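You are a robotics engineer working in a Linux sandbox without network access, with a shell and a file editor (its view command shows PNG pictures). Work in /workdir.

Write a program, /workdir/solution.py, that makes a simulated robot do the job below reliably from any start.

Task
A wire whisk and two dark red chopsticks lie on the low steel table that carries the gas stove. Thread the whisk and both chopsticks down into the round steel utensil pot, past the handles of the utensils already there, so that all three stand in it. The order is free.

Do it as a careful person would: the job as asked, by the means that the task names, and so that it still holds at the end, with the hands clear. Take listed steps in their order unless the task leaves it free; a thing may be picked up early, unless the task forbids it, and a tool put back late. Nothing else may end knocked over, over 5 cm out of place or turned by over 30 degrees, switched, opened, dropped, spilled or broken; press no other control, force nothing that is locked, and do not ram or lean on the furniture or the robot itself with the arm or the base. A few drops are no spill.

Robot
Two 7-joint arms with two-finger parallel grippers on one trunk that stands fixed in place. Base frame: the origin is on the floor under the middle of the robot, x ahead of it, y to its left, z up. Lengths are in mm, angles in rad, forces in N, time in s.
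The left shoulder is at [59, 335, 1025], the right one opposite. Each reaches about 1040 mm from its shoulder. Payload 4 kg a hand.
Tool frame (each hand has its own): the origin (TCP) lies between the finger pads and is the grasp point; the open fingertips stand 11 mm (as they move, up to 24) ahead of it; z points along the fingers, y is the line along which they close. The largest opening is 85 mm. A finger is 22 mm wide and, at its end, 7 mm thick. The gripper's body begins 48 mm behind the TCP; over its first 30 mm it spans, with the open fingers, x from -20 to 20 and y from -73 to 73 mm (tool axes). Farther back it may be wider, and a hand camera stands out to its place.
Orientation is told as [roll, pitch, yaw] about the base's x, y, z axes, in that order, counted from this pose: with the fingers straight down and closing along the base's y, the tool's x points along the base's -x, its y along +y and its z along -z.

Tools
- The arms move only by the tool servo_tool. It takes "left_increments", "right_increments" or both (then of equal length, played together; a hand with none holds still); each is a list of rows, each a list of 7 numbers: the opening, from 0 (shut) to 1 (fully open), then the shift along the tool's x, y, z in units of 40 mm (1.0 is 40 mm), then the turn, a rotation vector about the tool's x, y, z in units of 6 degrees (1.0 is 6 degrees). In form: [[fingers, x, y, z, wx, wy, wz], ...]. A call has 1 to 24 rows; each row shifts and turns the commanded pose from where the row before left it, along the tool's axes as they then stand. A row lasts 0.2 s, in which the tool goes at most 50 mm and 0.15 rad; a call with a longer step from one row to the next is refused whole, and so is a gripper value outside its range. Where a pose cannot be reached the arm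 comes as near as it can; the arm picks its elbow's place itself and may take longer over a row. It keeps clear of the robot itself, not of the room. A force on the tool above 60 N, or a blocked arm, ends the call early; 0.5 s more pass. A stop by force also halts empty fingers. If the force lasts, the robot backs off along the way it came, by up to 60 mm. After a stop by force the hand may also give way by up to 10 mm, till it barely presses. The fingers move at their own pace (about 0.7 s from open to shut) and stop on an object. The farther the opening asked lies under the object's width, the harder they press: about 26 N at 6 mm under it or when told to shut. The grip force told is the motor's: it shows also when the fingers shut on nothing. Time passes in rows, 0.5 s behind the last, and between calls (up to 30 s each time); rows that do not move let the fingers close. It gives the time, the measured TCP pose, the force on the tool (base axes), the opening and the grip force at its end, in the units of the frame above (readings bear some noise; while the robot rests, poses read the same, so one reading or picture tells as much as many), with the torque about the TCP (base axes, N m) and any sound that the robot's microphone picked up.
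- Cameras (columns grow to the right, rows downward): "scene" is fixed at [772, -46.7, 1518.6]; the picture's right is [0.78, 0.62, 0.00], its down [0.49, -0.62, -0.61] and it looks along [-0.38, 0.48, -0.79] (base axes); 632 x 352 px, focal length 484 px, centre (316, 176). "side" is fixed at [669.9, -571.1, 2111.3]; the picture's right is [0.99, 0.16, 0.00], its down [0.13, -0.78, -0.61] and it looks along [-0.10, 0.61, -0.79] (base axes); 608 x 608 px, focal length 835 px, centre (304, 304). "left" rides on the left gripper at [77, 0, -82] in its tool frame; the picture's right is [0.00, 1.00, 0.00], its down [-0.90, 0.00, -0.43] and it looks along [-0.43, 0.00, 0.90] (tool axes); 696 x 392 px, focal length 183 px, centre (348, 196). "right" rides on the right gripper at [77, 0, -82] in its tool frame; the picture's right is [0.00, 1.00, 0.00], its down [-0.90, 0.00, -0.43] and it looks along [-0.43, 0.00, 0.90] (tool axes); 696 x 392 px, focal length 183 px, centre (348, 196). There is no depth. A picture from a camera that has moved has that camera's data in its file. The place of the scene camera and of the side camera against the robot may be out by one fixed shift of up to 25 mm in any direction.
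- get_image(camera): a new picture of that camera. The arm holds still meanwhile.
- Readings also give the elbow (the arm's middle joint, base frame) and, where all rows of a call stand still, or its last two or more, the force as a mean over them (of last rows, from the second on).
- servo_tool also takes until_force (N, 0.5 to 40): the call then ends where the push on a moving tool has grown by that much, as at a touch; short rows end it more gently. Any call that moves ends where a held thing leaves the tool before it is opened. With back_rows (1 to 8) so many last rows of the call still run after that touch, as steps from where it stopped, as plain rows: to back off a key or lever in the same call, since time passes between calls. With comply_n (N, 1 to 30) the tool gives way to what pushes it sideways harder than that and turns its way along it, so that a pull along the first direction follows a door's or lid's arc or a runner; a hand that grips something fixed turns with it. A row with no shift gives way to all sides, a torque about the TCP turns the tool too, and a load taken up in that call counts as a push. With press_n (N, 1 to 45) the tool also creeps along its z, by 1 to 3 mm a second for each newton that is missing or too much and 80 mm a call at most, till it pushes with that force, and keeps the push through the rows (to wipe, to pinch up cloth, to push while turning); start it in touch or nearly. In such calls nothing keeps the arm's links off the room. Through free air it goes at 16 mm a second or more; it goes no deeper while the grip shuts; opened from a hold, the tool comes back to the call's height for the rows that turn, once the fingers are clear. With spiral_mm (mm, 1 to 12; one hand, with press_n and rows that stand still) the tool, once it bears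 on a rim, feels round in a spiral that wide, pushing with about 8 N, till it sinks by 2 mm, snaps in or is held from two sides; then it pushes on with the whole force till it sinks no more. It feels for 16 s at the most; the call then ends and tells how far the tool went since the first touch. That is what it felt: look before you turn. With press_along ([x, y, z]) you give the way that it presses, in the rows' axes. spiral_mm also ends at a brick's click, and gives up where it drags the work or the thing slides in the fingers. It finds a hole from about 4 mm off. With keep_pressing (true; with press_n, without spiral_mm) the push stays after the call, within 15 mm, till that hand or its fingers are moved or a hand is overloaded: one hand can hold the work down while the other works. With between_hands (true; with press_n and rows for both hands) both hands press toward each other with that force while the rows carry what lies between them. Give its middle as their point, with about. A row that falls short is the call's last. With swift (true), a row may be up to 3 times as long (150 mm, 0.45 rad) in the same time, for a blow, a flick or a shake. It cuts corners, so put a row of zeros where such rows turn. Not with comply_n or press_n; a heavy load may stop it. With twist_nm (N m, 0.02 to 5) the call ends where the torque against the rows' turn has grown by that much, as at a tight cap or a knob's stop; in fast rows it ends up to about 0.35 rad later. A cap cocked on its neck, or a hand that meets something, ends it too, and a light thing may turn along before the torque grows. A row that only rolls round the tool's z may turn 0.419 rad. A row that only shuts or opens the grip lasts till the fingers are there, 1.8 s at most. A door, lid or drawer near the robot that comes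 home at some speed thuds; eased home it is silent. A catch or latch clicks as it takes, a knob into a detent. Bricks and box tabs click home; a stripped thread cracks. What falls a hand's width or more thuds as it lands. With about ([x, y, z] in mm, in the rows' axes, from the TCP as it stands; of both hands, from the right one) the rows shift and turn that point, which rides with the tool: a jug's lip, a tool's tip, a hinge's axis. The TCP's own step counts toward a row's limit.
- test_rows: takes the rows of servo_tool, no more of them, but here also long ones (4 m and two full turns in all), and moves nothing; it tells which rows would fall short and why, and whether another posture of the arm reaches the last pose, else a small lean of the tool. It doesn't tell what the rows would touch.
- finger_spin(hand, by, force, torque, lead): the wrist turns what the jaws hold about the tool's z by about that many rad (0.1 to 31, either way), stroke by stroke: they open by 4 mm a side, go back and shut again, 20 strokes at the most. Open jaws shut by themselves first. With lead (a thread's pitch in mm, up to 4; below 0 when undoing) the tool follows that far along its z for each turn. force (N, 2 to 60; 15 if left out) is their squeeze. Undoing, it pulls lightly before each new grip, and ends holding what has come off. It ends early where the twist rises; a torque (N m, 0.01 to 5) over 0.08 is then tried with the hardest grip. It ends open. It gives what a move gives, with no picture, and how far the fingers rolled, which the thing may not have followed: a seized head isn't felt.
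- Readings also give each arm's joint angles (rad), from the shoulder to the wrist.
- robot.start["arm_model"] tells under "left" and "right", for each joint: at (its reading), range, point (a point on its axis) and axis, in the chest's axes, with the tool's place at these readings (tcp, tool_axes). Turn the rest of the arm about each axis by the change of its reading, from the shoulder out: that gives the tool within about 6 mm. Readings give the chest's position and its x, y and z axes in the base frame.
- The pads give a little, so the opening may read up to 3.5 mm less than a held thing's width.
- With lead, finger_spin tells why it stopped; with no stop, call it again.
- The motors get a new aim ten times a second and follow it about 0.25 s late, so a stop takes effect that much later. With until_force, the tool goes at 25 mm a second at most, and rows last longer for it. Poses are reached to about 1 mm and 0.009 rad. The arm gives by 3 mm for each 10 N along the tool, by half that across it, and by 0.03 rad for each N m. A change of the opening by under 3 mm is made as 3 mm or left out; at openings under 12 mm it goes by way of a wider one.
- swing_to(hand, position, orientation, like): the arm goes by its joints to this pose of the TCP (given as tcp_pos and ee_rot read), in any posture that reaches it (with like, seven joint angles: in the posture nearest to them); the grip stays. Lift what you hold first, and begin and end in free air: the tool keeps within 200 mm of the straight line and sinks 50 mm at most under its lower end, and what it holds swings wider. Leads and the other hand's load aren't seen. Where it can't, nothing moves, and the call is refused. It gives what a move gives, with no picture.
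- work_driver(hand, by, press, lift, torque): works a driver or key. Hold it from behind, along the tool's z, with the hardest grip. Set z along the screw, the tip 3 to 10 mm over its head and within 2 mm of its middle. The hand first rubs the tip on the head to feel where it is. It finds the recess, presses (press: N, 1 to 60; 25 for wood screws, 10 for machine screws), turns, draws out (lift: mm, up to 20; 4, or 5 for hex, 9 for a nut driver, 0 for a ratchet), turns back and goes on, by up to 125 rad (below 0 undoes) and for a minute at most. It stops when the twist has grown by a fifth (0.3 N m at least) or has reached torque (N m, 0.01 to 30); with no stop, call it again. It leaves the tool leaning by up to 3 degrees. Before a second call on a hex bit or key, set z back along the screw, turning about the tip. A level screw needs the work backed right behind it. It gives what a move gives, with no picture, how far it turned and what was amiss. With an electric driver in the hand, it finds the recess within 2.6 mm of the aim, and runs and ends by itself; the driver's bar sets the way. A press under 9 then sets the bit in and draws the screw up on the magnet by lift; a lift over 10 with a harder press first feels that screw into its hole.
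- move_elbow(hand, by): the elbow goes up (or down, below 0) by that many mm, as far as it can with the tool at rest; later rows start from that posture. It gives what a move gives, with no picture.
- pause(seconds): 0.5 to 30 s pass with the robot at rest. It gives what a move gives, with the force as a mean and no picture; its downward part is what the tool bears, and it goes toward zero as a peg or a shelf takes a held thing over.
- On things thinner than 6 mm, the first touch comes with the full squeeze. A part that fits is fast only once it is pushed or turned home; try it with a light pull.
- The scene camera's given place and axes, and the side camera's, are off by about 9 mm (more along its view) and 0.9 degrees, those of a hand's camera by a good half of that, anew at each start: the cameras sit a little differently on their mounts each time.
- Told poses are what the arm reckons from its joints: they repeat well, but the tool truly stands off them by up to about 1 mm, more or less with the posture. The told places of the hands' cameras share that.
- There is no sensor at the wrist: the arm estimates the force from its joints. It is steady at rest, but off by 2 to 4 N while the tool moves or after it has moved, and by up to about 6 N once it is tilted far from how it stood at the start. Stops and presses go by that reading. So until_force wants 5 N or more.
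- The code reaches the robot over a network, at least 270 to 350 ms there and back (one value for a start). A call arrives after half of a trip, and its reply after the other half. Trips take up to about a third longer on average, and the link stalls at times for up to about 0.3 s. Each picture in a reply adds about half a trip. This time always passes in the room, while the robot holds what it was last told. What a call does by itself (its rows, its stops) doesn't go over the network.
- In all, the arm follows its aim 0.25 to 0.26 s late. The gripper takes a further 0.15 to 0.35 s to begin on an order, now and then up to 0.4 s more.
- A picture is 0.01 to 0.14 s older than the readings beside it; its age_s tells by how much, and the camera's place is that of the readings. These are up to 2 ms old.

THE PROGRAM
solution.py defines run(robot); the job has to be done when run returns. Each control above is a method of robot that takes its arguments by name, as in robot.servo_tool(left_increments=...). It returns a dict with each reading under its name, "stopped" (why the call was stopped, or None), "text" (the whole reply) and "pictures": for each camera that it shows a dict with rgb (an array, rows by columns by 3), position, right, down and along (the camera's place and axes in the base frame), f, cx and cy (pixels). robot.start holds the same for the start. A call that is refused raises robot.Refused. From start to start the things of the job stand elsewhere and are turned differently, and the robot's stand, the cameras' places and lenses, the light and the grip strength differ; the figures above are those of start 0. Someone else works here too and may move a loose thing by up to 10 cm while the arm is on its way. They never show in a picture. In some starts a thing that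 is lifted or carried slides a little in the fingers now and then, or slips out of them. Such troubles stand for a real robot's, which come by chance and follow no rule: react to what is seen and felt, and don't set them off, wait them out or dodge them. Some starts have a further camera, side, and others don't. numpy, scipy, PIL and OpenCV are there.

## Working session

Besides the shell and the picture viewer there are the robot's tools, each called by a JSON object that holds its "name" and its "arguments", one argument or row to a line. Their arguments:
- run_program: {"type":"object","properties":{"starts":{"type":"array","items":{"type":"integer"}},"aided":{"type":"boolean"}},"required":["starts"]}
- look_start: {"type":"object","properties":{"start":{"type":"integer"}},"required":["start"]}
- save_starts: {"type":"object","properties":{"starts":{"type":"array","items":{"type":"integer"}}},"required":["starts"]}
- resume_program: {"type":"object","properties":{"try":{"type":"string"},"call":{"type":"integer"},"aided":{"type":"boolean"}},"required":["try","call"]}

Start 0 reads:
t: 0.0
left_tcp_pos: [472.7, 585.4, 1019.0]
left_ee_rot: [0.0, 0.0, 0.0]
left_force: [0.0, 0.0, 0.0]
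left_ft_torque: [0.0, 0.0, 0.0]
left_width: 85.2
left_gripper_force: 0.0
left_joint angles: [-0.211, 0.469, 0.555, 1.388, -0.246, 1.351, -2.372]
left_elbow: [247.9, 377.0, 1398.0]
right_tcp_pos: [376.3, 7.6, 1009.4]
right_ee_rot: [0.0, 0.0, -0.002]
right_force: [0.0, 0.0, 0.0]
right_ft_torque: [0.0, 0.0, 0.0]
right_width: 85.2
right_gripper_force: 0.1
right_joint angles: [0.796, 0.398, -0.028, 1.477, 0.01, 1.267, 2.316]
right_elbow: [178.0, -217.2, 1413.1]
chest position: [-0.1, -0.0, 1024.7]
chest axes: [[1.0, -0.0002, 0.0], [0.0002, 1.0, 0.0], [0.0, 0.0, 1.0]]
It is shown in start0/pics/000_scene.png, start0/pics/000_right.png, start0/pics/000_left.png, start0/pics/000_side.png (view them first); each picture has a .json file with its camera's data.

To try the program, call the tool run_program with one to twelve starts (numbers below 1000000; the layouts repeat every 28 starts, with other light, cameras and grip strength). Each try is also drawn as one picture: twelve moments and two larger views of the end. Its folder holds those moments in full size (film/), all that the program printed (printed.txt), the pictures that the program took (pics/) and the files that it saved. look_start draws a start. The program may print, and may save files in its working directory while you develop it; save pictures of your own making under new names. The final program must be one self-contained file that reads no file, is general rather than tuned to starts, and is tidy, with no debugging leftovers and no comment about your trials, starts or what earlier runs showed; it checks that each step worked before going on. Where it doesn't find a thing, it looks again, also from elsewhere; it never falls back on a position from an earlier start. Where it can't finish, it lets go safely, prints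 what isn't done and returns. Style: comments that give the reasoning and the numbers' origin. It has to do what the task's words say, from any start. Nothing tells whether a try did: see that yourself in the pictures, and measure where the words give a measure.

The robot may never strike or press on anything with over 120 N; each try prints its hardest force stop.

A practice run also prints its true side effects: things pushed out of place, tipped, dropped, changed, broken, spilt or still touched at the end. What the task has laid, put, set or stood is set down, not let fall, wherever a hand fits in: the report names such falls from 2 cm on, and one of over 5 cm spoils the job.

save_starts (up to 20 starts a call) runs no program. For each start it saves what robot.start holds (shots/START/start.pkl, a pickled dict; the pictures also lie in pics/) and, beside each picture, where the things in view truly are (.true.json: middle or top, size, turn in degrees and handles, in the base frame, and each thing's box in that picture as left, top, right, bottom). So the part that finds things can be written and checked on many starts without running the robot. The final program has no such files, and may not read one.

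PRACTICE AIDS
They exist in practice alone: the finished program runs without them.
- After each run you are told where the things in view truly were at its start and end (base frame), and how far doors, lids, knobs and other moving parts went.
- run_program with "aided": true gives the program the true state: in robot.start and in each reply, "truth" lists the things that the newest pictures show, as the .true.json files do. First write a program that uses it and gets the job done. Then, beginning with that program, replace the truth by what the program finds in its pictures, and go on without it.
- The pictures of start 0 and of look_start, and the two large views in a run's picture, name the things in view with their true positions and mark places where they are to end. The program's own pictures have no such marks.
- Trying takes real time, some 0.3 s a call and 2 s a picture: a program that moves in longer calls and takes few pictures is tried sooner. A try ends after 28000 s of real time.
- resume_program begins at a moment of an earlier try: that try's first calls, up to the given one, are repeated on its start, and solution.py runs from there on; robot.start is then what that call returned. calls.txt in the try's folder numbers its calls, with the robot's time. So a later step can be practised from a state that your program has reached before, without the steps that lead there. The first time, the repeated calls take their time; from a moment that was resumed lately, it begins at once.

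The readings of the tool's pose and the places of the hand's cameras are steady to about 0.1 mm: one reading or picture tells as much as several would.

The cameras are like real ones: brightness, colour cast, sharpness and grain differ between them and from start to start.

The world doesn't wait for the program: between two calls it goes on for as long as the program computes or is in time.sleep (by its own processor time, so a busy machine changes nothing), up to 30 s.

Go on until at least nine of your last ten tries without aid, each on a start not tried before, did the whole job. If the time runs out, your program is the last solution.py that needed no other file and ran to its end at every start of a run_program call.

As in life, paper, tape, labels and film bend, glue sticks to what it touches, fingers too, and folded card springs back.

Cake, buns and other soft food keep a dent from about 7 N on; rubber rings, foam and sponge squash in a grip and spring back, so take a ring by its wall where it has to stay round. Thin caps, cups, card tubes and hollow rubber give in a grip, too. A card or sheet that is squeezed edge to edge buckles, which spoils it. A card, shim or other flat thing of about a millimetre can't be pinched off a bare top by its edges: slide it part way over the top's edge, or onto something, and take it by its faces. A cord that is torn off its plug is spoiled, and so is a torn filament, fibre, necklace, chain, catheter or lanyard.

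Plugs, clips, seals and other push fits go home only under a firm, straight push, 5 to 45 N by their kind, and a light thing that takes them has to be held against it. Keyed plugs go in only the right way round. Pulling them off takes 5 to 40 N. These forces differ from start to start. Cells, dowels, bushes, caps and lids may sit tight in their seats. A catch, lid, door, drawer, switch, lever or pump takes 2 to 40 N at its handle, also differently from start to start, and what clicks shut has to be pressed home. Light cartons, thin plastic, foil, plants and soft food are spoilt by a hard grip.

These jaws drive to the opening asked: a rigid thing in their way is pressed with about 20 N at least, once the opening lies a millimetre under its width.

```bash
cd /workdir; ls -laR . | head -50; cat start0/pics/*.json; nproc; python3 -c "import cv2, scipy, numpy; print(cv2.__version__, scipy.__version__, numpy.__version__)"; pip list 2>/dev/null
```

```text
.:
total 16
drwxr-xr-x  4 agent agent 4096 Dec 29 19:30 .
drwxr-xr-x 22 root  root  4096 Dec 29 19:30 ..
drwxr-xr-x  2 agent agent 4096 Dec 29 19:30 pics
drwxr-xr-x  3 agent agent 4096 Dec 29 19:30 start0

./pics:
total 8
drwxr-xr-x 2 agent agent 4096 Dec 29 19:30 .
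drwxr-xr-x 4 agent agent 4096 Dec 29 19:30 ..

./start0:
total 12
drwxr-xr-x 3 agent agent 4096 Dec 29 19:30 .
drwxr-xr-x 4 agent agent 4096 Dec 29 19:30 ..
drwxr-xr-x 2 agent agent 4096 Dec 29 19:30 pics

./start0/pics:
total 1800
drwxr-xr-x 2 agent agent   4096 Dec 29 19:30 .
drwxr-xr-x 3 agent agent   4096 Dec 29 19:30 ..
-rw-r--r-- 1 agent agent    194 Jan  1  1970 000_left.json
-rw-r--r-- 1 agent agent 413161 Jan  1  1970 000_left.png
-rw-r--r-- 1 agent agent    190 Jan  1  1970 000_right.json
-rw-r--r-- 1 agent agent 467261 Jan  1  1970 000_right.png
-rw-r--r-- 1 agent agent    194 Jan  1  1970 000_scene.json
-rw-r--r-- 1 agent agent 386491 Jan  1  1970 000_scene.png
-rw-r--r-- 1 agent agent    196 Jan  1  1970 000_side.json
-rw-r--r-- 1 agent agent 541011 Jan  1  1970 000_side.png
{"position": [396.1, 585.4, 1101.2], "right": [-0.0005, 1.0, 0.0014], "down": [0.9025, -0.0001, 0.4308], "along": [0.4308, 0.0015, -0.9025], "f": 182.7, "cx": 348.0, "cy": 196.0, "age_s": 0.038}{"position": [300.3, 6.9, 1091.0], "right": [-0.0002, 1.0, 0.001], "down": [0.9029, -0.0003, 0.4298], "along": [0.4298, 0.001, -0.9029], "f": 182.7, "cx": 348.0, "cy": 196.0, "age_s": 0.033}{"position": [772.0, -46.7, 1518.6], "right": [0.7828, 0.6223, 0.0], "down": [0.4935, -0.6208, -0.6092], "along": [-0.3791, 0.4769, -0.793], "f": 483.6, "cx": 316.0, "cy": 176.0, "age_s": 0.102}{"position": [669.9, -571.1, 2111.3], "right": [0.9873, 0.1587, 0.0], "down": [0.1254, -0.7797, -0.6135], "along": [-0.0974, 0.6057, -0.7897], "f": 835.2, "cx": 304.0, "cy": 304.0, "age_s": 0.062}2
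4.12.0 1.16.1 2.3.5
```

View /workdir/start0/pics/000_scene.png

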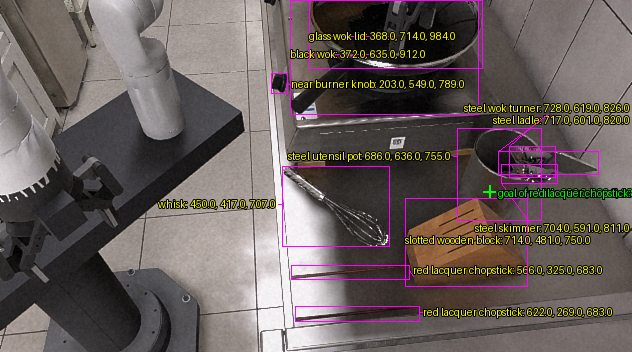

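View /workdir/start0/pics/000_side.png

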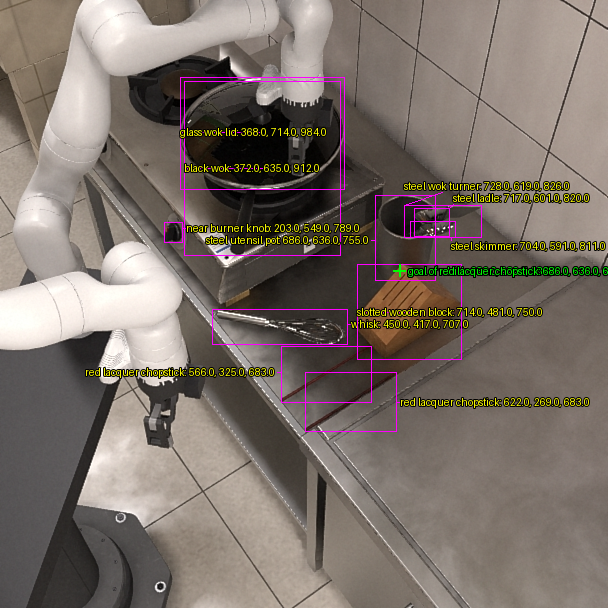

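View /workdir/start0/pics/000_left.png

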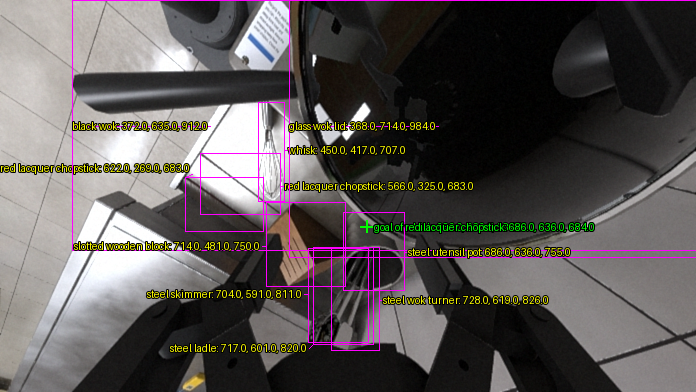

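View /workdir/start0/pics/000_right.png

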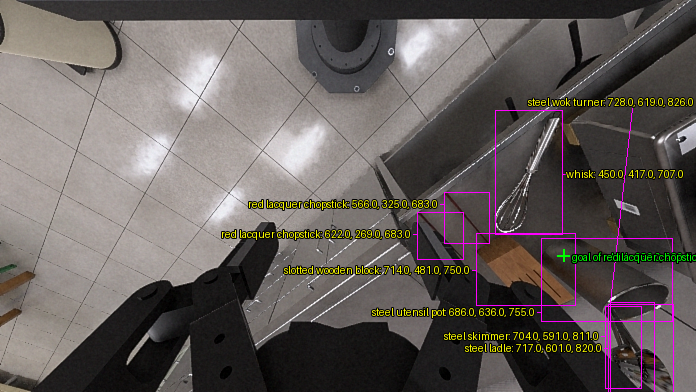

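{"name": "save_starts", "arguments": {
  "starts": [0,1,2,3,4,5,6,7,8,9,10,11,12,13,14,15,16,17,18,19]
}}

```text
shots/0: start.pkl, pics/000_scene.true.json, pics/000_right.true.json, pics/000_left.true.json, pics/000_side.true.json
shots/1: start.pkl, pics/000_scene.true.json, pics/000_right.true.json, pics/000_left.true.json, pics/000_side.true.json
shots/2: start.pkl, pics/000_scene.true.json, pics/000_right.true.json, pics/000_left.true.json
shots/3: start.pkl, pics/000_scene.true.json, pics/000_right.true.json, pics/000_left.true.json, pics/000_side.true.json
shots/4: start.pkl, pics/000_scene.true.json, pics/000_right.true.json, pics/000_left.true.json, pics/000_side.true.json
shots/5: start.pkl, pics/000_scene.true.json, pics/000_right.true.json, pics/000_left.true.json, pics/000_side.true.json
shots/6: start.pkl, pics/000_scene.true.json, pics/000_right.true.json, pics/000_left.true.json, pics/000_side.true.json
shots/7: start.pkl, pics/000_scene.true.json, pics/000_right.true.json, pics/000_left.true.json
shots/8: start.pkl, pics/000_scene.true.json, pics/000_right.true.json, pics/000_left.true.json, pics/000_side.true.json
shots/9: start.pkl, pics/000_scene.true.json, pics/000_right.true.json, pics/000_left.true.json
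shots/10: start.pkl, pics/000_scene.true.json, pics/000_right.true.json, pics/000_left.true.json, pics/000_side.true.json
shots/11: start.pkl, pics/000_scene.true.json, pics/000_right.true.json, pics/000_left.true.json, pics/000_side.true.json
shots/12: start.pkl, pics/000_scene.true.json, pics/000_right.true.json, pics/000_left.true.json, pics/000_side.true.json
shots/13: start.pkl, pics/000_scene.true.json, pics/000_right.true.json, pics/000_left.true.json, pics/000_side.true.json
shots/14: start.pkl, pics/000_scene.true.json, pics/000_right.true.json, pics/000_left.true.json, pics/000_side.true.json
shots/15: start.pkl, pics/000_scene.true.json, pics/000_right.true.json, pics/000_left.true.json, pics/000_side.true.json
shots/16: start.pkl, pics/000_scene.true.json, pics/000_right.true.json, pics/000_left.true.json, pics/000_side.true.json
shots/17: start.pkl, pics/000_scene.true.json, pics/000_right.true.json, pics/000_left.true.json, pics/000_side.true.json
shots/18: start.pkl, pics/000_scene.true.json, pics/000_right.true.json, pics/000_left.true.json, pics/000_side.true.json
shots/19: start.pkl, pics/000_scene.true.json, pics/000_right.true.json, pics/000_left.true.json
```

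{"name": "save_starts", "arguments": {
  "starts": [20,21,22,23,24,25,26,27,28,29,30,31,32,33,34,35,36,37,38,39]
}}

```text
shots/20: start.pkl, pics/000_scene.true.json, pics/000_right.true.json, pics/000_left.true.json, pics/000_side.true.json
shots/21: start.pkl, pics/000_scene.true.json, pics/000_right.true.json, pics/000_left.true.json, pics/000_side.true.json
shots/22: start.pkl, pics/000_scene.true.json, pics/000_right.true.json, pics/000_left.true.json, pics/000_side.true.json
shots/23: start.pkl, pics/000_scene.true.json, pics/000_right.true.json, pics/000_left.true.json, pics/000_side.true.json
shots/24: start.pkl, pics/000_scene.true.json, pics/000_right.true.json, pics/000_left.true.json, pics/000_side.true.json
shots/25: start.pkl, pics/000_scene.true.json, pics/000_right.true.json, pics/000_left.true.json, pics/000_side.true.json
shots/26: start.pkl, pics/000_scene.true.json, pics/000_right.true.json, pics/000_left.true.json, pics/000_side.true.json
shots/27: start.pkl, pics/000_scene.true.json, pics/000_right.true.json, pics/000_left.true.json, pics/000_side.true.json
shots/28: start.pkl, pics/000_scene.true.json, pics/000_right.true.json, pics/000_left.true.json, pics/000_side.true.json
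shots/29: start.pkl, pics/000_scene.true.json, pics/000_right.true.json, pics/000_left.true.json, pics/000_side.true.json
shots/30: start.pkl, pics/000_scene.true.json, pics/000_right.true.json, pics/000_left.true.json, pics/000_side.true.json
shots/31: start.pkl, pics/000_scene.true.json, pics/000_right.true.json, pics/000_left.true.json, pics/000_side.true.json
shots/32: start.pkl, pics/000_scene.true.json, pics/000_right.true.json, pics/000_left.true.json, pics/000_side.true.json
shots/33: start.pkl, pics/000_scene.true.json, pics/000_right.true.json, pics/000_left.true.json, pics/000_side.true.json
shots/34: start.pkl, pics/000_scene.true.json, pics/000_right.true.json, pics/000_left.true.json, pics/000_side.true.json
shots/35: start.pkl, pics/000_scene.true.json, pics/000_right.true.json, pics/000_left.true.json, pics/000_side.true.json
shots/36: start.pkl, pics/000_scene.true.json, pics/000_right.true.json, pics/000_left.true.json, pics/000_side.true.json
shots/37: start.pkl, pics/000_scene.true.json, pics/000_right.true.json, pics/000_left.true.json, pics/000_side.true.json
shots/38: start.pkl, pics/000_scene.true.json, pics/000_right.true.json, pics/000_left.true.json
shots/39: start.pkl, pics/000_scene.true.json, pics/000_right.true.json, pics/000_left.true.json, pics/000_side.true.json
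```

```bash
cd /workdir; ls shots/0 shots/0/pics; cat shots/0/pics/000_scene.true.json; python3 -c "
import pickle
s=pickle.load(open('shots/0/start.pkl','rb'))
for k,v in s.items():
    if k=='pictures':
        for c,p in v.items(): print(c,{a:(b if a!='rgb' else b.shape) for a,b in p.items()})
    else: print(k,v)
"
```

```text
shots/0:
pics
start.pkl

shots/0/pics:
000_left.json
000_left.png
000_left.true.json
000_right.json
000_right.png
000_right.true.json
000_scene.json
000_scene.png
000_scene.true.json
000_side.json
000_side.png
000_side.true.json
{"time_s": 0.0, "things": [{"name": "whisk", "centre": [450.0, 417.0, 707.0], "size": [289.0, 56.0, 53.0], "yaw": -6.0, "tilt": 0, "foot_top_z": [680.0, 733.0], "handles": [[371.0, 424.0, 694.0]], "box": [282, 166, 389, 246]}, {"name": "utensil pot", "top": [686.0, 636.0, 684.0], "size": [83.0, 83.0], "yaw": 45.0}, {"name": "red lacquer chopstick", "centre": [622.0, 269.0, 683.0], "size": [220.0, 6.0, 6.0], "yaw": 45.0, "tilt": 0, "foot_top_z": [680.0, 686.0], "box": [295, 306, 419, 321]}, {"name": "red lacquer chopstick", "centre": [566.0, 325.0, 683.0], "size": [220.0, 6.0, 6.0], "yaw": 45.0, "tilt": 0, "foot_top_z": [680.0, 686.0], "box": [291, 265, 409, 279]}, {"name": "black wok", "centre": [372.0, 635.0, 912.0], "size": [484.0, 318.0, 88.0], "yaw": -87.0, "tilt": 0, "foot_top_z": [868.0, 956.0], "handles": [[381.0, 454.0, 940.0]], "box": [290, 0, 478, 114]}, {"name": "glass wok lid", "centre": [368.0, 714.0, 984.0], "size": [332.0, 332.0, 73.0], "yaw": 45.0, "tilt": 0, "foot_top_z": [947.0, 1021.0], "handles": [[361.0, 707.0, 1010.0]], "box": [309, 0, 482, 68]}, {"name": "steel ladle", "centre": [717.0, 601.0, 820.0], "size": [23.0, 65.0, 309.0], "yaw": 105.0, "tilt": 28, "foot_top_z": [678.0, 963.0], "handles":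 [[706.0, 652.0, 735.0]], "box": [509, 146, 555, 177]}, {"name": "steel skimmer", "centre": [704.0, 591.0, 811.0], "size": [23.0, 65.0, 309.0], "yaw": 109.0, "tilt": 35, "foot_top_z": [674.0, 949.0], "handles": [[669.0, 642.0, 733.0]], "box": [501, 164, 557, 183]}, {"name": "steel wok turner", "centre": [728.0, 619.0, 826.0], "size": [10.0, 70.0, 325.0], "yaw": 104.0, "tilt": 32, "foot_top_z": [678.0, 973.0], "handles": [[688.0, 661.0, 735.0]], "box": [498, 151, 598, 174]}, {"name": "steel utensil pot", "centre": [686.0, 636.0, 755.0], "size": [120.0, 117.0, 150.0], "yaw": 45.0, "tilt": 0, "foot_top_z": [680.0, 830.0], "box": [457, 128, 541, 220]}, {"name": "near burner knob", "centre": [203.0, 549.0, 789.0], "handles": [[197.0, 543.0, 792.0]], "moves": "turns", "axis": [-0.67, -0.67, 0.31], "pivot": [210.0, 556.0, 786.0], "now": 0.0, "shut_open": [0.0, 160.0], "box": [271, 73, 287, 93]}, {"name": "slotted wooden block", "centre": [714.0, 481.0, 750.0], "size": [200.0, 90.0, 140.0], "yaw": 45.0, "tilt": 0, "foot_top_z": [680.0, 820.0], "box": [405, 198, 527, 286]}]}stopped None
text t: 0.0
left_tcp_pos: [472.7, 585.4, 1019.0]
left_ee_rot: [0.0, 0.0, 0.0]
left_force: [0.0, 0.0, 0.0]
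left_ft_torque: [0.0, 0.0, 0.0]
left_width: 85.2
left_gripper_force: 0.0
left_joint angles: [-0.211, 0.469, 0.555, 1.388, -0.246, 1.351, -2.372]
left_elbow: [247.9, 377.0, 1398.0]
right_tcp_pos: [376.3, 7.6, 1009.4]
right_ee_rot: [0.0, 0.0, -0.002]
right_force: [0.0, 0.0, 0.0]
right_ft_torque: [0.0, 0.0, 0.0]
right_width: 85.2
right_gripper_force: 0.1
right_joint angles: [0.796, 0.398, -0.028, 1.477, 0.01, 1.267, 2.316]
right_elbow: [178.0, -217.2, 1413.1]
chest position: [-0.1, -0.0, 1024.7]
chest axes: [[1.0, -0.0002, 0.0], [0.0002, 1.0, 0.0], [0.0, 0.0, 1.0]]
t 0.0
left_tcp_pos [472.7, 585.4, 1019.0]
left_ee_rot [0.0, 0.0, 0.0]
left_force [0.0, 0.0, 0.0]
left_ft_torque [0.0, 0.0, 0.0]
left_width 85.2
left_gripper_force 0.0
left_joint angles [-0.211, 0.469, 0.555, 1.388, -0.246, 1.351, -2.372]
left_elbow [247.9, 377.0, 1398.0]
right_tcp_pos [376.3, 7.6, 1009.4]
right_ee_rot [0.0, 0.0, -0.002]
right_force [0.0, 0.0, 0.0]
right_ft_torque [0.0, 0.0, 0.0]
right_width 85.2
right_gripper_force 0.1
right_joint angles [0.796, 0.398, -0.028, 1.477, 0.01, 1.267, 2.316]
right_elbow [178.0, -217.2, 1413.1]
chest position [-0.1, -0.0, 1024.7]
chest axes [[1.0, -0.0002, 0.0], [0.0002, 1.0, 0.0], [0.0, 0.0, 1.0]]
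scene {'position': array([ 772. ,  -46.7, 1518.6]), 'right': array([0.7828, 0.6223, 0.    ]), 'down': array([ 0.4935, -0.6208, -0.6092]), 'along': array([-0.3791,  0.4769, -0.793 ]), 'f': 483.6, 'cx': 316.0, 'cy': 176.0, 'age_s': 0.102, 'rgb': (352, 632, 3)}
right {'position': array([ 300.3,    6.9, 1091. ]), 'right': array([-2.e-04,  1.e+00,  1.e-03]), 'down': array([ 9.029e-01, -3.000e-04,  4.298e-01]), 'along': array([ 0.4298,  0.001 , -0.9029]), 'f': 182.7, 'cx': 348.0, 'cy': 196.0, 'age_s': 0.033, 'rgb': (392, 696, 3)}
left {'position': array([ 396.1,  585.4, 1101.2]), 'right': array([-5.0e-04,  1.0e+00,  1.4e-03]), 'down': array([ 9.025e-01, -1.000e-04,  4.308e-01]), 'along': array([ 0.4308,  0.0015, -0.9025]), 'f': 182.7, 'cx': 348.0, 'cy': 196.0, 'age_s': 0.038, 'rgb': (392, 696, 3)}
side {'position': array([ 669.9, -571.1, 2111.3]), 'right': array([0.9873, 0.1587, 0.    ]), 'down': array([ 0.1254, -0.7797, -0.6135]), 'along': array([-0.0974,  0.6057, -0.7897]), 'f': 835.2, 'cx': 304.0, 'cy': 304.0, 'age_s': 0.062, 'rgb': (608, 608, 3)}
arm_model {'left': {'at': [-0.21101, 0.47019, 0.55467, 1.38841, -0.24696, 1.35158, -2.37103], 'range': [[-3.05433, 3.05433], [-2.19911, 2.19911], [-3.05433, 3.05433], [0.03491, 2.53073], [-3.05433, 3.05433], [-2.04204, 2.04204], [-3.05433, 3.05433]], 'point': [[60.0, 330.0, -128.4], [58.9, 335.3, 0.0], [150.7, 361.5, 187.5], [248.0, 376.8, 373.6], [398.1, 513.8, 326.8], [472.4, 585.6, 303.8], [472.6, 585.6, 136.4]], 'axis': [[0.0, 0.0, -1.0], [-0.2095, 0.9778, 0.0], [0.443, 0.0949, 0.8915], [-0.6372, 0.7329, 0.2386], [0.7006, 0.6798, -0.217], [-0.6964, 0.7177, 0.0001], [0.0003, 0.0003, -1.0]], 'slides': [False, False, False, False, False, False, False], 'tcp': [472.6, 585.6, -5.7], 'tool_axes': [[-1.0, 0.0002, -0.0003], [0.0002, 1.0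, 0.0003], [0.0003, 0.0003, -1.0]]}, 'right': {'at': [0.79639, 0.39828, -0.02705, 1.4762, 0.01047, 1.26781, 2.3164], 'range': [[-3.05433, 3.05433], [-2.19911, 2.19911], [-3.05433, 3.05433], [0.03491, 2.53073], [-3.05433, 3.05433], [-2.04204, 2.04204], [-3.05433, 3.05433]], 'point': [[60.0, -330.0, -128.4], [63.8, -333.8, 0.0], [125.5, -279.9, 193.9], [177.9, -217.2, 387.9], [308.2, -66.8, 325.7], [376.7, 7.5, 294.0], [376.5, 7.6, 126.5]], 'axis': [[0.0, 0.0, 1.0], [-0.7148, 0.6993, 0.0], [-0.2712, -0.2772, -0.9217], [-0.732, 0.6812, 0.0105], [-0.6478, -0.7007, 0.2989], [-0.7342, 0.679, 0.0005], [0.0008, 0.0, 1.0]], 'slides': [False, False, False, False, False, False, False], 'tcp': [376.4, 7.6, -15.5], 'tool_axes': [[-1.0, 0.0008, 0.0008], [0.0008, 1.0, 0.0], [-0.0008, 0.0, -1.0]]}}
```

```bash
cd /workdir; cat > summ.py <<'E'
import json,glob,pickle,sys
import numpy as np
for s in range(40):
    T={}
    L=[]
    for f in glob.glob(f'shots/{s}/pics/*.true.json'):
        for t in json.load(open(f))['things']:
            k=(t['name'],tuple(t.get('centre',t.get('top'))))
            T[k]=t
    st=pickle.load(open(f'shots/{s}/start.pkl','rb'))
    print('==',s,'L',st['left_tcp_pos'],st['left_ee_rot'],'R',st['right_tcp_pos'],st['right_ee_rot'],'scene',st['pictures']['scene']['position'],st['pictures']['scene']['rgb'].shape,st['pictures']['left']['rgb'].shape,st['pictures']['left']['f'])
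    for k,t in sorted(T.items()):
        if any(w in k[0] for w in ['knob','lid']) or k[0]=='utensil pot': continue
        print('   ',k[0],t.get('centre'),t.get('size'),t.get('yaw'),t.get('tilt'),t.get('handles',''))
E
python3 summ.py | head -170
```

```text
== 0 L [472.7, 585.4, 1019.0] [0.0, 0.0, 0.0] R [376.3, 7.6, 1009.4] [0.0, 0.0, -0.002] scene [ 772.   -46.7 1518.6] (352, 632, 3) (392, 696, 3) 182.7
    black wok [372.0, 635.0, 912.0] [484.0, 318.0, 88.0] -87.0 0 [[381.0, 454.0, 940.0]]
    red lacquer chopstick [566.0, 325.0, 683.0] [220.0, 6.0, 6.0] 45.0 0 
    red lacquer chopstick [622.0, 269.0, 683.0] [220.0, 6.0, 6.0] 45.0 0 
    slotted wooden block [714.0, 481.0, 750.0] [200.0, 90.0, 140.0] 45.0 0 
    steel ladle [717.0, 601.0, 820.0] [23.0, 65.0, 309.0] 105.0 28 [[706.0, 652.0, 735.0]]
    steel skimmer [704.0, 591.0, 811.0] [23.0, 65.0, 309.0] 109.0 35 [[669.0, 642.0, 733.0]]
    steel utensil pot [686.0, 636.0, 755.0] [120.0, 117.0, 150.0] 45.0 0 
    steel wok turner [728.0, 619.0, 826.0] [10.0, 70.0, 325.0] 104.0 32 [[688.0, 661.0, 735.0]]
    whisk [450.0, 417.0, 707.0] [289.0, 56.0, 53.0] -6.0 0 [[371.0, 424.0, 694.0]]
== 1 L [530.9, 116.1, 988.6] [0.0, 0.0, 0.0] R [518.9, -326.6, 921.2] [-0.002, -0.002, 0.002] scene [1034.9 -411.3 1494.3] (352, 632, 3) (392, 696, 3) 182.7
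    black wok [712.0, 236.0, 912.0] [484.0, 318.0, 88.0] -132.0 0 [[591.0, 102.0, 940.0]]
    red lacquer chopstick [630.0, -120.0, 683.0] [220.0, 6.0, 6.0] 0.0 0 
    red lacquer chopstick [706.0, -199.0, 683.0] [220.0, 6.0, 6.0] 0.0 0 
    slotted wooden block [845.0, -115.0, 750.0] [200.0, 90.0, 140.0] 0.0 0 
    steel ladle [932.0, -32.0, 820.0] [23.0, 65.0, 309.0] 60.0 28 [[960.0, 12.0, 735.0]]
    steel skimmer [916.0, -30.0, 811.0] [23.0, 65.0, 309.0] 64.0 35 [[927.0, 31.0, 733.0]]
    steel worktop first drawer [750.0, -575.0, 648.0] None None None [[494.0, -575.0, 674.0]]
    whisk [646.0, -15.0, 707.0] [289.0, 56.0, 53.0] -177.0 0 [[726.0, -9.0, 694.0]]
== 2 L [525.0, 141.7, 1018.5] [0.0, 0.0, 0.0] R [511.4, -395.1, 1004.5] [0.0, 0.0, 0.0] scene [ 499.3 -185.  1612.6] (352, 632, 3) (392, 696, 3) 182.7
    black wok [712.0, 186.0, 912.0] [484.0, 318.0, 88.0] -132.0 0 [[591.0, 52.0, 940.0]]
    red lacquer chopstick [630.0, -170.0, 683.0] [220.0, 6.0, 6.0] 0.0 0 
    red lacquer chopstick [685.0, -252.0, 683.0] [220.0, 6.0, 6.0] 167.0 0 
    whisk [680.0, -70.0, 707.0] [289.0, 56.0, 53.0] 0.0 0 [[600.0, -72.0, 694.0]]
== 3 L [588.9, 215.8, 910.7] [0.0, -0.002, 0.0] R [562.6, -281.1, 962.7] [0.002, 0.0, 0.0] scene [ 616.4 -481.1 1469.3] (352, 632, 3) (392, 696, 3) 182.7
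    black wok [762.0, 236.0, 912.0] [484.0, 318.0, 88.0] -132.0 0 [[641.0, 102.0, 940.0]]
    red lacquer chopstick [680.0, -120.0, 683.0] [220.0, 6.0, 6.0] 0.0 0 
    red lacquer chopstick [759.0, -211.0, 683.0] [220.0, 6.0, 6.0] 7.0 0 
    slotted wooden block [895.0, -115.0, 750.0] [200.0, 90.0, 140.0] 0.0 0 
    whisk [740.0, 51.0, 707.0] [289.0, 56.0, 53.0] -5.0 0 [[660.0, 56.0, 694.0]]
== 4 L [503.4, 203.1, 1019.3] [0.0, -0.002, -0.002] R [515.5, -171.7, 943.8] [0.0, 0.002, 0.004] scene [1009.8 -448.  1370.6] (352, 632, 3) (392, 696, 3) 182.7
    black wok [712.0, 286.0, 912.0] [484.0, 318.0, 88.0] -132.0 0 [[591.0, 152.0, 940.0]]
    red lacquer chopstick [630.0, -70.0, 683.0] [220.0, 6.0, 6.0] 0.0 0 
    red lacquer chopstick [647.0, -139.0, 683.0] [220.0, 6.0, 6.0] -3.0 0 
    slotted wooden block [845.0, -65.0, 750.0] [200.0, 90.0, 140.0] 0.0 0 
    steel skimmer [916.0, 20.0, 811.0] [23.0, 65.0, 309.0] 64.0 35 [[927.0, 81.0, 733.0]]
    whisk [634.0, 82.0, 707.0] [289.0, 56.0, 53.0] -167.0 4 [[711.0, 103.0, 694.0]]
== 5 L [551.0, 300.8, 981.7] [0.005, -0.002, 0.0] R [500.6, -211.6, 1007.8] [0.0, -0.001, 0.0] scene [ 942.6 -367.6 1456. ] (352, 632, 3) (392, 696, 3) 182.7
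    black wok [712.0, 336.0, 912.0] [484.0, 318.0, 88.0] -132.0 0 [[591.0, 202.0, 940.0]]
    red lacquer chopstick [630.0, -100.0, 683.0] [220.0, 6.0, 6.0] 0.0 0 
    red lacquer chopstick [645.0, 168.0, 683.0] [220.0, 6.0, 6.0] -166.0 0 
    whisk [680.0, 80.0, 707.0] [289.0, 56.0, 53.0] 0.0 0 [[600.0, 78.0, 694.0]]
== 6 L [529.8, 120.8, 1019.3] [0.0, 0.0, 0.0] R [574.5, -364.7, 949.4] [0.001, 0.0, 0.0] scene [ 982.8 -462.2 1482.8] (352, 632, 3) (392, 696, 3) 182.7
    black wok [712.0, 186.0, 912.0] [484.0, 318.0, 88.0] -132.0 0 [[591.0, 52.0, 940.0]]
    red lacquer chopstick [705.0, 7.0, 683.0] [220.0, 6.0, 6.0] 178.0 0 
    red lacquer chopstick [716.0, -271.0, 683.0] [220.0, 6.0, 6.0] -176.0 0 
    slotted wooden block [845.0, -165.0, 750.0] [200.0, 90.0, 140.0] 0.0 0 
    steel skimmer [916.0, -80.0, 811.0] [23.0, 65.0, 309.0] 64.0 35 [[927.0, -19.0, 733.0]]
    steel worktop first drawer [750.0, -625.0, 648.0] None None None [[494.0, -625.0, 674.0]]
    whisk [680.0, -70.0, 707.0] [289.0, 56.0, 53.0] 0.0 0 [[600.0, -72.0, 694.0]]
== 7 L [572.9, 229.9, 910.6] [0.0, -0.002, 0.0] R [503.5, -205.3, 976.3] [0.0, 0.0, 0.0] scene [ 790.1 -197.3 1609.7] (352, 632, 3) (392, 696, 3) 182.7
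    black wok [762.0, 286.0, 912.0] [484.0, 318.0, 88.0] -132.0 0 [[641.0, 152.0, 940.0]]
    red lacquer chopstick [680.0, -150.0, 683.0] [220.0, 6.0, 6.0] 0.0 0 
    red lacquer chopstick [775.0, -126.0, 683.0] [220.0, 6.0, 6.0] -180.0 0 
    whisk [656.0, 29.0, 707.0] [289.0, 56.0, 53.0] -58.0 0 [[611.0, 95.0, 694.0]]
== 8 L [516.2, 169.6, 1019.3] [0.0, 0.0, 0.0] R [514.2, -175.4, 1006.3] [0.0, 0.0, 0.0] scene [ 418.9 -441.5 1438.3] (352, 632, 3) (392, 696, 3) 182.7
    black wok [712.0, 286.0, 912.0] [484.0, 318.0, 88.0] -132.0 0 [[591.0, 152.0, 940.0]]
    red lacquer chopstick [630.0, -70.0, 683.0] [220.0, 6.0, 6.0] 0.0 0 
    red lacquer chopstick [678.0, -157.0, 683.0] [220.0, 6.0, 6.0] 176.0 0 
    slotted wooden block [845.0, -65.0, 750.0] [200.0, 90.0, 140.0] 0.0 0 
    whisk [695.0, 130.0, 707.0] [289.0, 56.0, 53.0] 177.0 0 [[775.0, 128.0, 694.0]]
== 9 L [514.0, 176.4, 954.3] [0.0, 0.0, 0.0] R [467.4, -277.7, 1017.8] [0.0, 0.0, -0.002] scene [ 636.9 -184.7 1615.6] (352, 632, 3) (392, 696, 3) 182.7
    black wok [712.0, 236.0, 912.0] [484.0, 318.0, 88.0] -132.0 0 [[591.0, 102.0, 940.0]]
    red lacquer chopstick [630.0, -200.0, 683.0] [220.0, 6.0, 6.0] 0.0 0 
    red lacquer chopstick [630.0, -120.0, 683.0] [220.0, 6.0, 6.0] 0.0 0 
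    whisk [634.0, 35.0, 707.0] [289.0, 56.0, 53.0] -175.0 2 [[714.0, 45.0, 694.0]]
== 10 L [505.9, 198.4, 1017.2] [0.0, 0.0, 0.0] R [557.4, -252.1, 961.6] [0.0, 0.0, 0.0] scene [ 761.5 -149.3 1607.9] (352, 632, 3) (392, 696, 3) 182.7
    black wok [712.0, 236.0, 912.0] [484.0, 318.0, 88.0] -132.0 0 [[591.0, 102.0, 940.0]]
    red lacquer chopstick [630.0, -120.0, 683.0] [220.0, 6.0, 6.0] 0.0 0 
    red lacquer chopstick [701.0, -221.0, 683.0] [220.0, 6.0, 6.0] -9.0 0 
    slotted wooden block [845.0, -115.0, 750.0] [200.0, 90.0, 140.0] 0.0 0 
    steel ladle [932.0, -32.0, 820.0] [23.0, 65.0, 309.0] 60.0 28 [[960.0, 12.0, 735.0]]
    steel skimmer [916.0, -30.0, 811.0] [23.0, 65.0, 309.0] 64.0 35 [[927.0, 31.0, 733.0]]
    whisk [674.0, 62.0, 707.0] [289.0, 56.0, 53.0] -160.0 0 [[749.0, 91.0, 694.0]]
== 11 L [562.2, 278.3, 957.8] [0.0, -0.002, 0.002] R [525.0, -140.1, 919.5] [0.0, 0.002, -0.001] scene [ 292.5  597.4 1259.7] (352, 632, 3) (392, 696, 3) 182.7
    black wok [712.0, 336.0, 912.0] [484.0, 318.0, 88.0] -132.0 0 [[591.0, 202.0, 940.0]]
    red lacquer chopstick [630.0, -20.0, 683.0] [220.0, 6.0, 6.0] 0.0 0 
    red lacquer chopstick [651.0, -124.0, 683.0] [220.0, 6.0, 6.0] -171.0 0 
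    slotted wooden block [845.0, -15.0, 750.0] [200.0, 90.0, 140.0] 0.0 0 
    steel ladle [932.0, 68.0, 820.0] [23.0, 65.0, 309.0] 60.0 28 [[960.0, 112.0, 735.0]]
    steel skimmer [916.0, 70.0, 811.0] [23.0, 65.0, 309.0] 64.0 35 [[927.0, 131.0, 733.0]]
    whisk [660.0, 152.0, 707.0] [289.0, 56.0, 53.0] 10.0 0 [[582.0, 137.0, 694.0]]
== 12 L [530.6, 114.0, 1019.1] [0.0, 0.002, 0.0] R [509.2, -267.4, 994.0] [0.0, 0.0, -0.002] scene [1014.4 -378.2 1493.2] (352, 632, 3) (392, 696, 3) 182.7
    black wok [712.0, 236.0, 912.0] [484.0, 318.0, 88.0] -132.0 0 [[591.0, 102.0, 940.0]]
    red lacquer chopstick [630.0, -120.0, 683.0] [220.0, 6.0, 6.0] 0.0 0 
    red lacquer chopstick [709.0, -216.0, 683.0] [220.0, 6.0, 6.0] 174.0 0 
    whisk [680.0, -20.0, 707.0] [289.0, 56.0, 53.0] 0.0 0 [[600.0, -22.0, 694.0]]
== 13 L [524.2, 141.7, 935.6] [0.0, 0.002, -0.002] R [534.0, -327.3, 963.2] [0.0, 0.0, 0.002] scene [ 445.3 -802.2 1700.3] (352, 632, 3) (392, 696, 3) 182.7
    black wok [712.0, 186.0, 912.0] [484.0, 318.0, 88.0] -132.0 0 [[591.0, 52.0, 940.0]]
    red lacquer chopstick [615.0, -254.0, 683.0] [220.0, 6.0, 6.0] -147.0 0 
    red lacquer chopstick [630.0, -170.0, 683.0] [220.0, 6.0, 6.0] 0.0 0 
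    slotted wooden block [845.0, -165.0, 750.0] [200.0, 90.0, 140.0] 0.0 0 
    whisk [635.0, 3.0, 707.0] [289.0, 56.0, 53.0] 165.0 2 [[713.0, -16.0, 694.0]]
== 14 L [512.7, 179.8, 965.5] [0.0, 0.0, 0.0] R [483.4, -247.7, 1008.6] [0.0, 0.0, 0.0] scene [1001.5 -393.8 1452.6] (352, 632, 3) (392, 696, 3) 182.7
    black wok [712.0, 236.0, 912.0] [484.0, 318.0, 88.0] -132.0 0 [[591.0, 102.0, 940.0]]
    red lacquer chopstick [630.0, -200.0, 683.0] [220.0, 6.0, 6.0] 0.0 0 
    red lacquer chopstick [630.0, -120.0, 683.0] [220.0, 6.0, 6.0] 0.0 0 
    whisk [683.0, 21.0, 707.0] [289.0, 56.0, 53.0] 177.0 0 [[763.0, 19.0, 694.0]]
== 15 L [530.5, 117.0, 1003.3] [0.0, 0.002, 0.004] R [554.8, -292.2, 967.5] [0.002, 0.0, 0.0] scene [ 654.3 -173.3 1619. ] (352, 632, 3) (392, 696, 3) 182.7
    black wok [712.0, 186.0, 912.0] [484.0, 318.0, 88.0] -132.0 0 [[591.0, 52.0, 940.0]]
    red lacquer chopstick [630.0, -170.0, 683.0] [220.0, 6.0, 6.0] 0.0 0 
    red lacquer chopstick [660.0, -259.0, 683.0] [220.0, 6.0, 6.0] -173.0 0 
    slotted wooden block [845.0, -165.0, 750.0] [200.0, 90.0, 140.0] 0.0 0 
    steel ladle [932.0, -82.0, 820.0] [23.0, 65.0, 309.0] 60.0 28 [[960.0, -38.0, 735.0]]
    steel skimmer [916.0, -80.0, 811.0] [23.0, 65.0, 309.0] 64.0 35 [[927.0, -19.0, 733.0]]
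    whisk [634.0, 21.0, 707.0] [289.0, 56.0, 53.0] 171.0 2 [[714.0, 10.0, 694.0]]
== 16 L [536.6, 83.1, 931.7] [0.0, 0.002, 0.002] R [525.7, -389.0, 1018.8] [0.0, 0.0, 0.004] scene [ 468.5 -182.1 1618. ] (352, 632, 3) (392, 696, 3) 182.7
    black wok [712.0, 186.0, 912.0] [484.0, 318.0, 88.0] -132.0 0 [[591.0, 52.0, 940.0]]
    red lacquer chopstick [630.0, -170.0, 683.0] [220.0, 6.0, 6.0] 0.0 0 
    red lacquer chopstick [656.0, -259.0, 683.0] [220.0, 6.0, 6.0] 11.0 0 
    slotted wooden block [845.0, -165.0, 750.0] [200.0, 90.0, 140.0] 0.0 0 
    steel ladle [932.0, -82.0, 820.0] [23.0, 65.0, 309.0] 60.0 28 [[960.0, -38.0, 735.0]]
    steel skimmer [916.0, -80.0, 811.0] [23.0, 65.0, 309.0] 64.0 35 [[927.0, -19.0, 733.0]]
    whisk [679.0, 13.0, 707.0] [289.0, 56.0, 53.0] 177.0 0 [[759.0, 11.0, 694.0]]
== 17 L [376.6, -8.2, 987.7] [-0.001, -0.002, 0.002] R [464.5, -520.3, 918.6] [0.0, 0.0, 0.0] scene [ -22.  -749.8 1519.9] (352, 632, 3) (392, 696, 3) 182.7
    black wok [706.0, -372.0, 912.0] [484.0, 318.0, 88.0] -177.0 0 [[525.0, -381.0, 940.0]]
    red lacquer chopstick [396.0, -566.0, 683.0] [220.0, 6.0, 6.0] -45.0 0 
    red lacquer chopstick [446.0, -739.0, 683.0] [220.0, 6.0, 6.0] -36.0 0 
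    slotted wooden block [552.0, -714.0, 750.0] [200.0, 90.0, 140.0] -45.0 0 
    steel ladle [672.0, -717.0, 820.0] [23.0, 65.0, 309.0] 15.0 28 [[723.0, -706.0, 735.0]]
    steel skimmer [662.0, -704.0, 811.0] [23.0, 65.0, 309.0] 19.0 35 [[713.0, -669.0, 733.0]]
    steel utensil pot [707.0, -686.0, 755.0] [120.0, 117.0, 150.0] -45.0 0 
    steel wok turner [690.0, -728.0, 826.0] [10.0, 70.0, 325.0] 14.0 32 [[732.0, -688.0, 735.0]]
    whisk [555.0, -452.0, 707.0] [289.0, 56.0, 53.0] -58.0 0 [[511.0, -385.0, 694.0]]
== 18 L [536.7, 86.6, 932.1] [0.0, 0.0, 0.0] R [532.7, -329.5, 982.5] [0.0, 0.0, 0.001] scene [ 935.6 -493.1 1490.2] (352, 632, 3) (392, 696, 3) 182.7
    black wok [712.0, 186.0, 912.0] [484.0, 318.0, 88.0] -132.0 0 [[591.0, 52.0, 940.0]]
    red lacquer chopstick [630.0, -170.0, 683.0] [220.0, 6.0, 6.0] 0.0 0 
    red lacquer chopstick [672.0, -275.0, 683.0] [220.0, 6.0, 6.0] 6.0 0 
    slotted wooden block [845.0, -165.0, 750.0] [200.0, 90.0, 140.0] 0.0 0 
    steel ladle [932.0, -82.0, 820.0] [23.0, 65.0, 309.0] 60.0 28 [[960.0, -38.0, 735.0]]
    steel skimmer [916.0, -80.0, 811.0] [23.0, 65.0, 309.0] 64.0 35 [[927.0, -19.0, 733.0]]
    whisk [680.0, -70.0, 707.0] [289.0, 56.0, 53.0] 0.0 0 [[600.0, -72.0, 694.0]]
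== 19 L [523.8, 144.2, 972.0] [0.0, 0.0, 0.0] R [572.8, -254.5, 909.4] [0.0, 0.002, 0.002] scene [ 751.6 -160.9 1638.6] (352, 632, 3) (392, 696, 3) 182.7
    black wok [712.0, 286.0, 912.0] [484.0, 318.0, 88.0] -132.0 0 [[591.0, 152.0, 940.0]]
    red lacquer chopstick [630.0, -70.0, 683.0] [220.0, 6.0, 6.0] 0.0 0 
    red lacquer chopstick [701.0, -158.0, 683.0] [220.0, 6.0, 6.0] 14.0 0 
    slotted wooden block [845.0, -65.0, 750.0] [200.0, 90.0, 140.0] 0.0 0 
    steel ladle [932.0, 18.0, 820.0] [23.0, 65.0, 309.0] 60.0 28 [[960.0, 62.0, 735.0]]
    steel skimmer [916.0, 20.0, 811.0] [23.0, 65.0, 309.0] 64.0 35 [[927.0, 81.0, 733.0]]
    steel worktop first drawer [750.0, -525.0, 648.0] None None None [[494.0, -525.0, 674.0]]
    whisk [693.0, 47.0, 707.0] [289.0, 56.0, 53.0] 6.0 0 [[614.0, 36.0, 694.0]]
== 20 L [515.8, 171.0, 978.3] [0.0, 0.0, 0.0] R [512.7, -179.4, 997.9] [0.0, 0.0, 0.0] scene [1072.9 -451.2 1385.8] (352, 632, 3) (392, 696, 3) 182.7
    black wok [762.0, 286.0, 912.0] [484.0, 318.0, 88.0] -132.0 0 [[641.0, 152.0, 940.0]]
    red lacquer chopstick [680.0, -150.0, 683.0] [220.0, 6.0, 6.0] 0.0 0 
    red lacquer chopstick [684.0, -51.0, 683.0] [220.0, 6.0, 6.0] -33.0 0 
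    whisk [738.0, 104.0, 707.0] [289.0, 56.0, 53.0] 175.0 0 [[818.0, 99.0, 694.0]]
== 21 L [535.4, 93.2, 981.9] [0.0, 0.0, 0.0] R [547.6, -306.1, 980.8] [0.0, 0.0, -0.002] scene [ 758.7 -194.1 1620. ] (352, 632, 3) (392, 696, 3) 182.7
    black wok [712.0, 186.0, 912.0] [484.0, 318.0, 88.0] -132.0 0 [[591.0, 52.0, 940.0]]
    red lacquer chopstick [632.0, -274.0, 683.0] [220.0, 6.0, 6.0] -171.0 0 
    red lacquer chopstick [642.0, -126.0, 683.0] [220.0, 6.0, 6.0] 38.0 0 
    slotted wooden block [845.0, -165.0, 750.0] [200.0, 90.0, 140.0] 0.0 0 
    steel skimmer [916.0, -80.0, 811.0] [23.0, 65.0, 309.0] 64.0 35 [[927.0, -19.0, 733.0]]
    whisk [675.0, 3.0, 707.0] [289.0, 56.0, 53.0] -7.0 0 [[595.0, 11.0, 694.0]]
== 22 L [529.0, 121.6, 954.5] [0.002, 0.002, 0.0] R [472.2, -268.4, 1017.5] [0.002, -0.002, 0.0] scene [ 879.3 -322.6 1559.9] (352, 632, 3) (392, 696, 3) 182.7
    black wok [712.0, 186.0, 912.0] [484.0, 318.0, 88.0] -132.0 0 [[591.0, 52.0, 940.0]]
    red lacquer chopstick [630.0, -170.0, 683.0] [220.0, 6.0, 6.0] 0.0 0 
    red lacquer chopstick [661.0, -262.0, 683.0] [220.0, 6.0, 6.0] -18.0 0 
    whisk [703.0, -11.0, 707.0] [289.0, 56.0, 53.0] 29.0 0 [[634.0, -52.0, 694.0]]
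== 23 L [520.6, 155.5, 963.7] [0.0, 0.0, 0.0] R [536.5, -310.5, 936.6] [0.0, 0.0, 0.0] scene [ 462.4  -32.9 1605.3] (352, 632, 3) (392, 696, 3) 182.7
    black wok [712.0, 236.0, 912.0] [484.0, 318.0, 88.0] -132.0 0 [[591.0, 102.0, 940.0]]
    red lacquer chopstick [630.0, -120.0, 683.0] [220.0, 6.0, 6.0] 0.0 0 
    red lacquer chopstick [690.0, -224.0, 683.0] [220.0, 6.0, 6.0] 178.0 0 
    slotted wooden block [845.0, -115.0, 750.0] [200.0, 90.0, 140.0] 0.0 0 
    steel worktop first drawer [750.0, -575.0, 648.0] None None None [[494.0, -575.0, 674.0]]
    whisk [688.0, -2.0, 707.0] [289.0, 56.0, 53.0] -179.0 0 [[768.0, 1.0, 694.0]]
== 24 L [606.5, 328.2, 965.5] [0.002, 0.0, 0.002] R [526.2, -135.7, 920.0] [0.0, -0.002, 0.002] scene [ 534.6  -36.  1618.7] (352, 632, 3) (392, 696, 3) 182.7
    black wok [712.0, 436.0, 912.0] [484.0, 318.0, 88.0] -132.0 0 [[591.0, 302.0, 940.0]]
    red lacquer chopstick [630.0, 80.0, 683.0] [220.0, 6.0, 6.0] 0.0 0 
    red lacquer chopstick [772.0, -10.0, 683.0] [220.0, 6.0, 6.0] 168.0 0 
    slotted wooden block [845.0, 85.0, 750.0] [200.0, 90.0, 140.0] 0.0 0 Traceback (most recent call last):
  File "/workdir/summ.py", line 14, in <module>
    print('   ',k[0],t.get('centre'),t.get('size'),t.get('yaw'),t.get('tilt'),t.get('handles',''))
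    ~~~~~^^^^^^^^^^^^^^^^^^^^^^^^^^^^^^^^^^^^^^^^^^^^^^^^^^^^^^^^^^^^^^^^^^^^^^^^^^^^^^^^^^^^^^^^^
BrokenPipeError: [Errno 32] Broken pipe
```

```bash
cd /workdir; mkdir -p v; python3 -c "
import pickle,cv2,numpy as np
for g in range(2):
    ims=[]
    for s in range(g*12,g*12+12):
        st=pickle.load(open(f'shots/{s}/start.pkl','rb'))
        im=cv2.resize(st['pictures']['scene']['rgb'],(632,352))[:,:,::-1].copy()
        cv2.putText(im,str(s),(5,25),0,0.9,(0,255,255),2)
        ims.append(im)
    cv2.imwrite(f'v/m{g}.png',np.vstack([np.hstack(ims[i*3:i*3+3]) for i in range(4)]))
"
```

```text
(no output)
```

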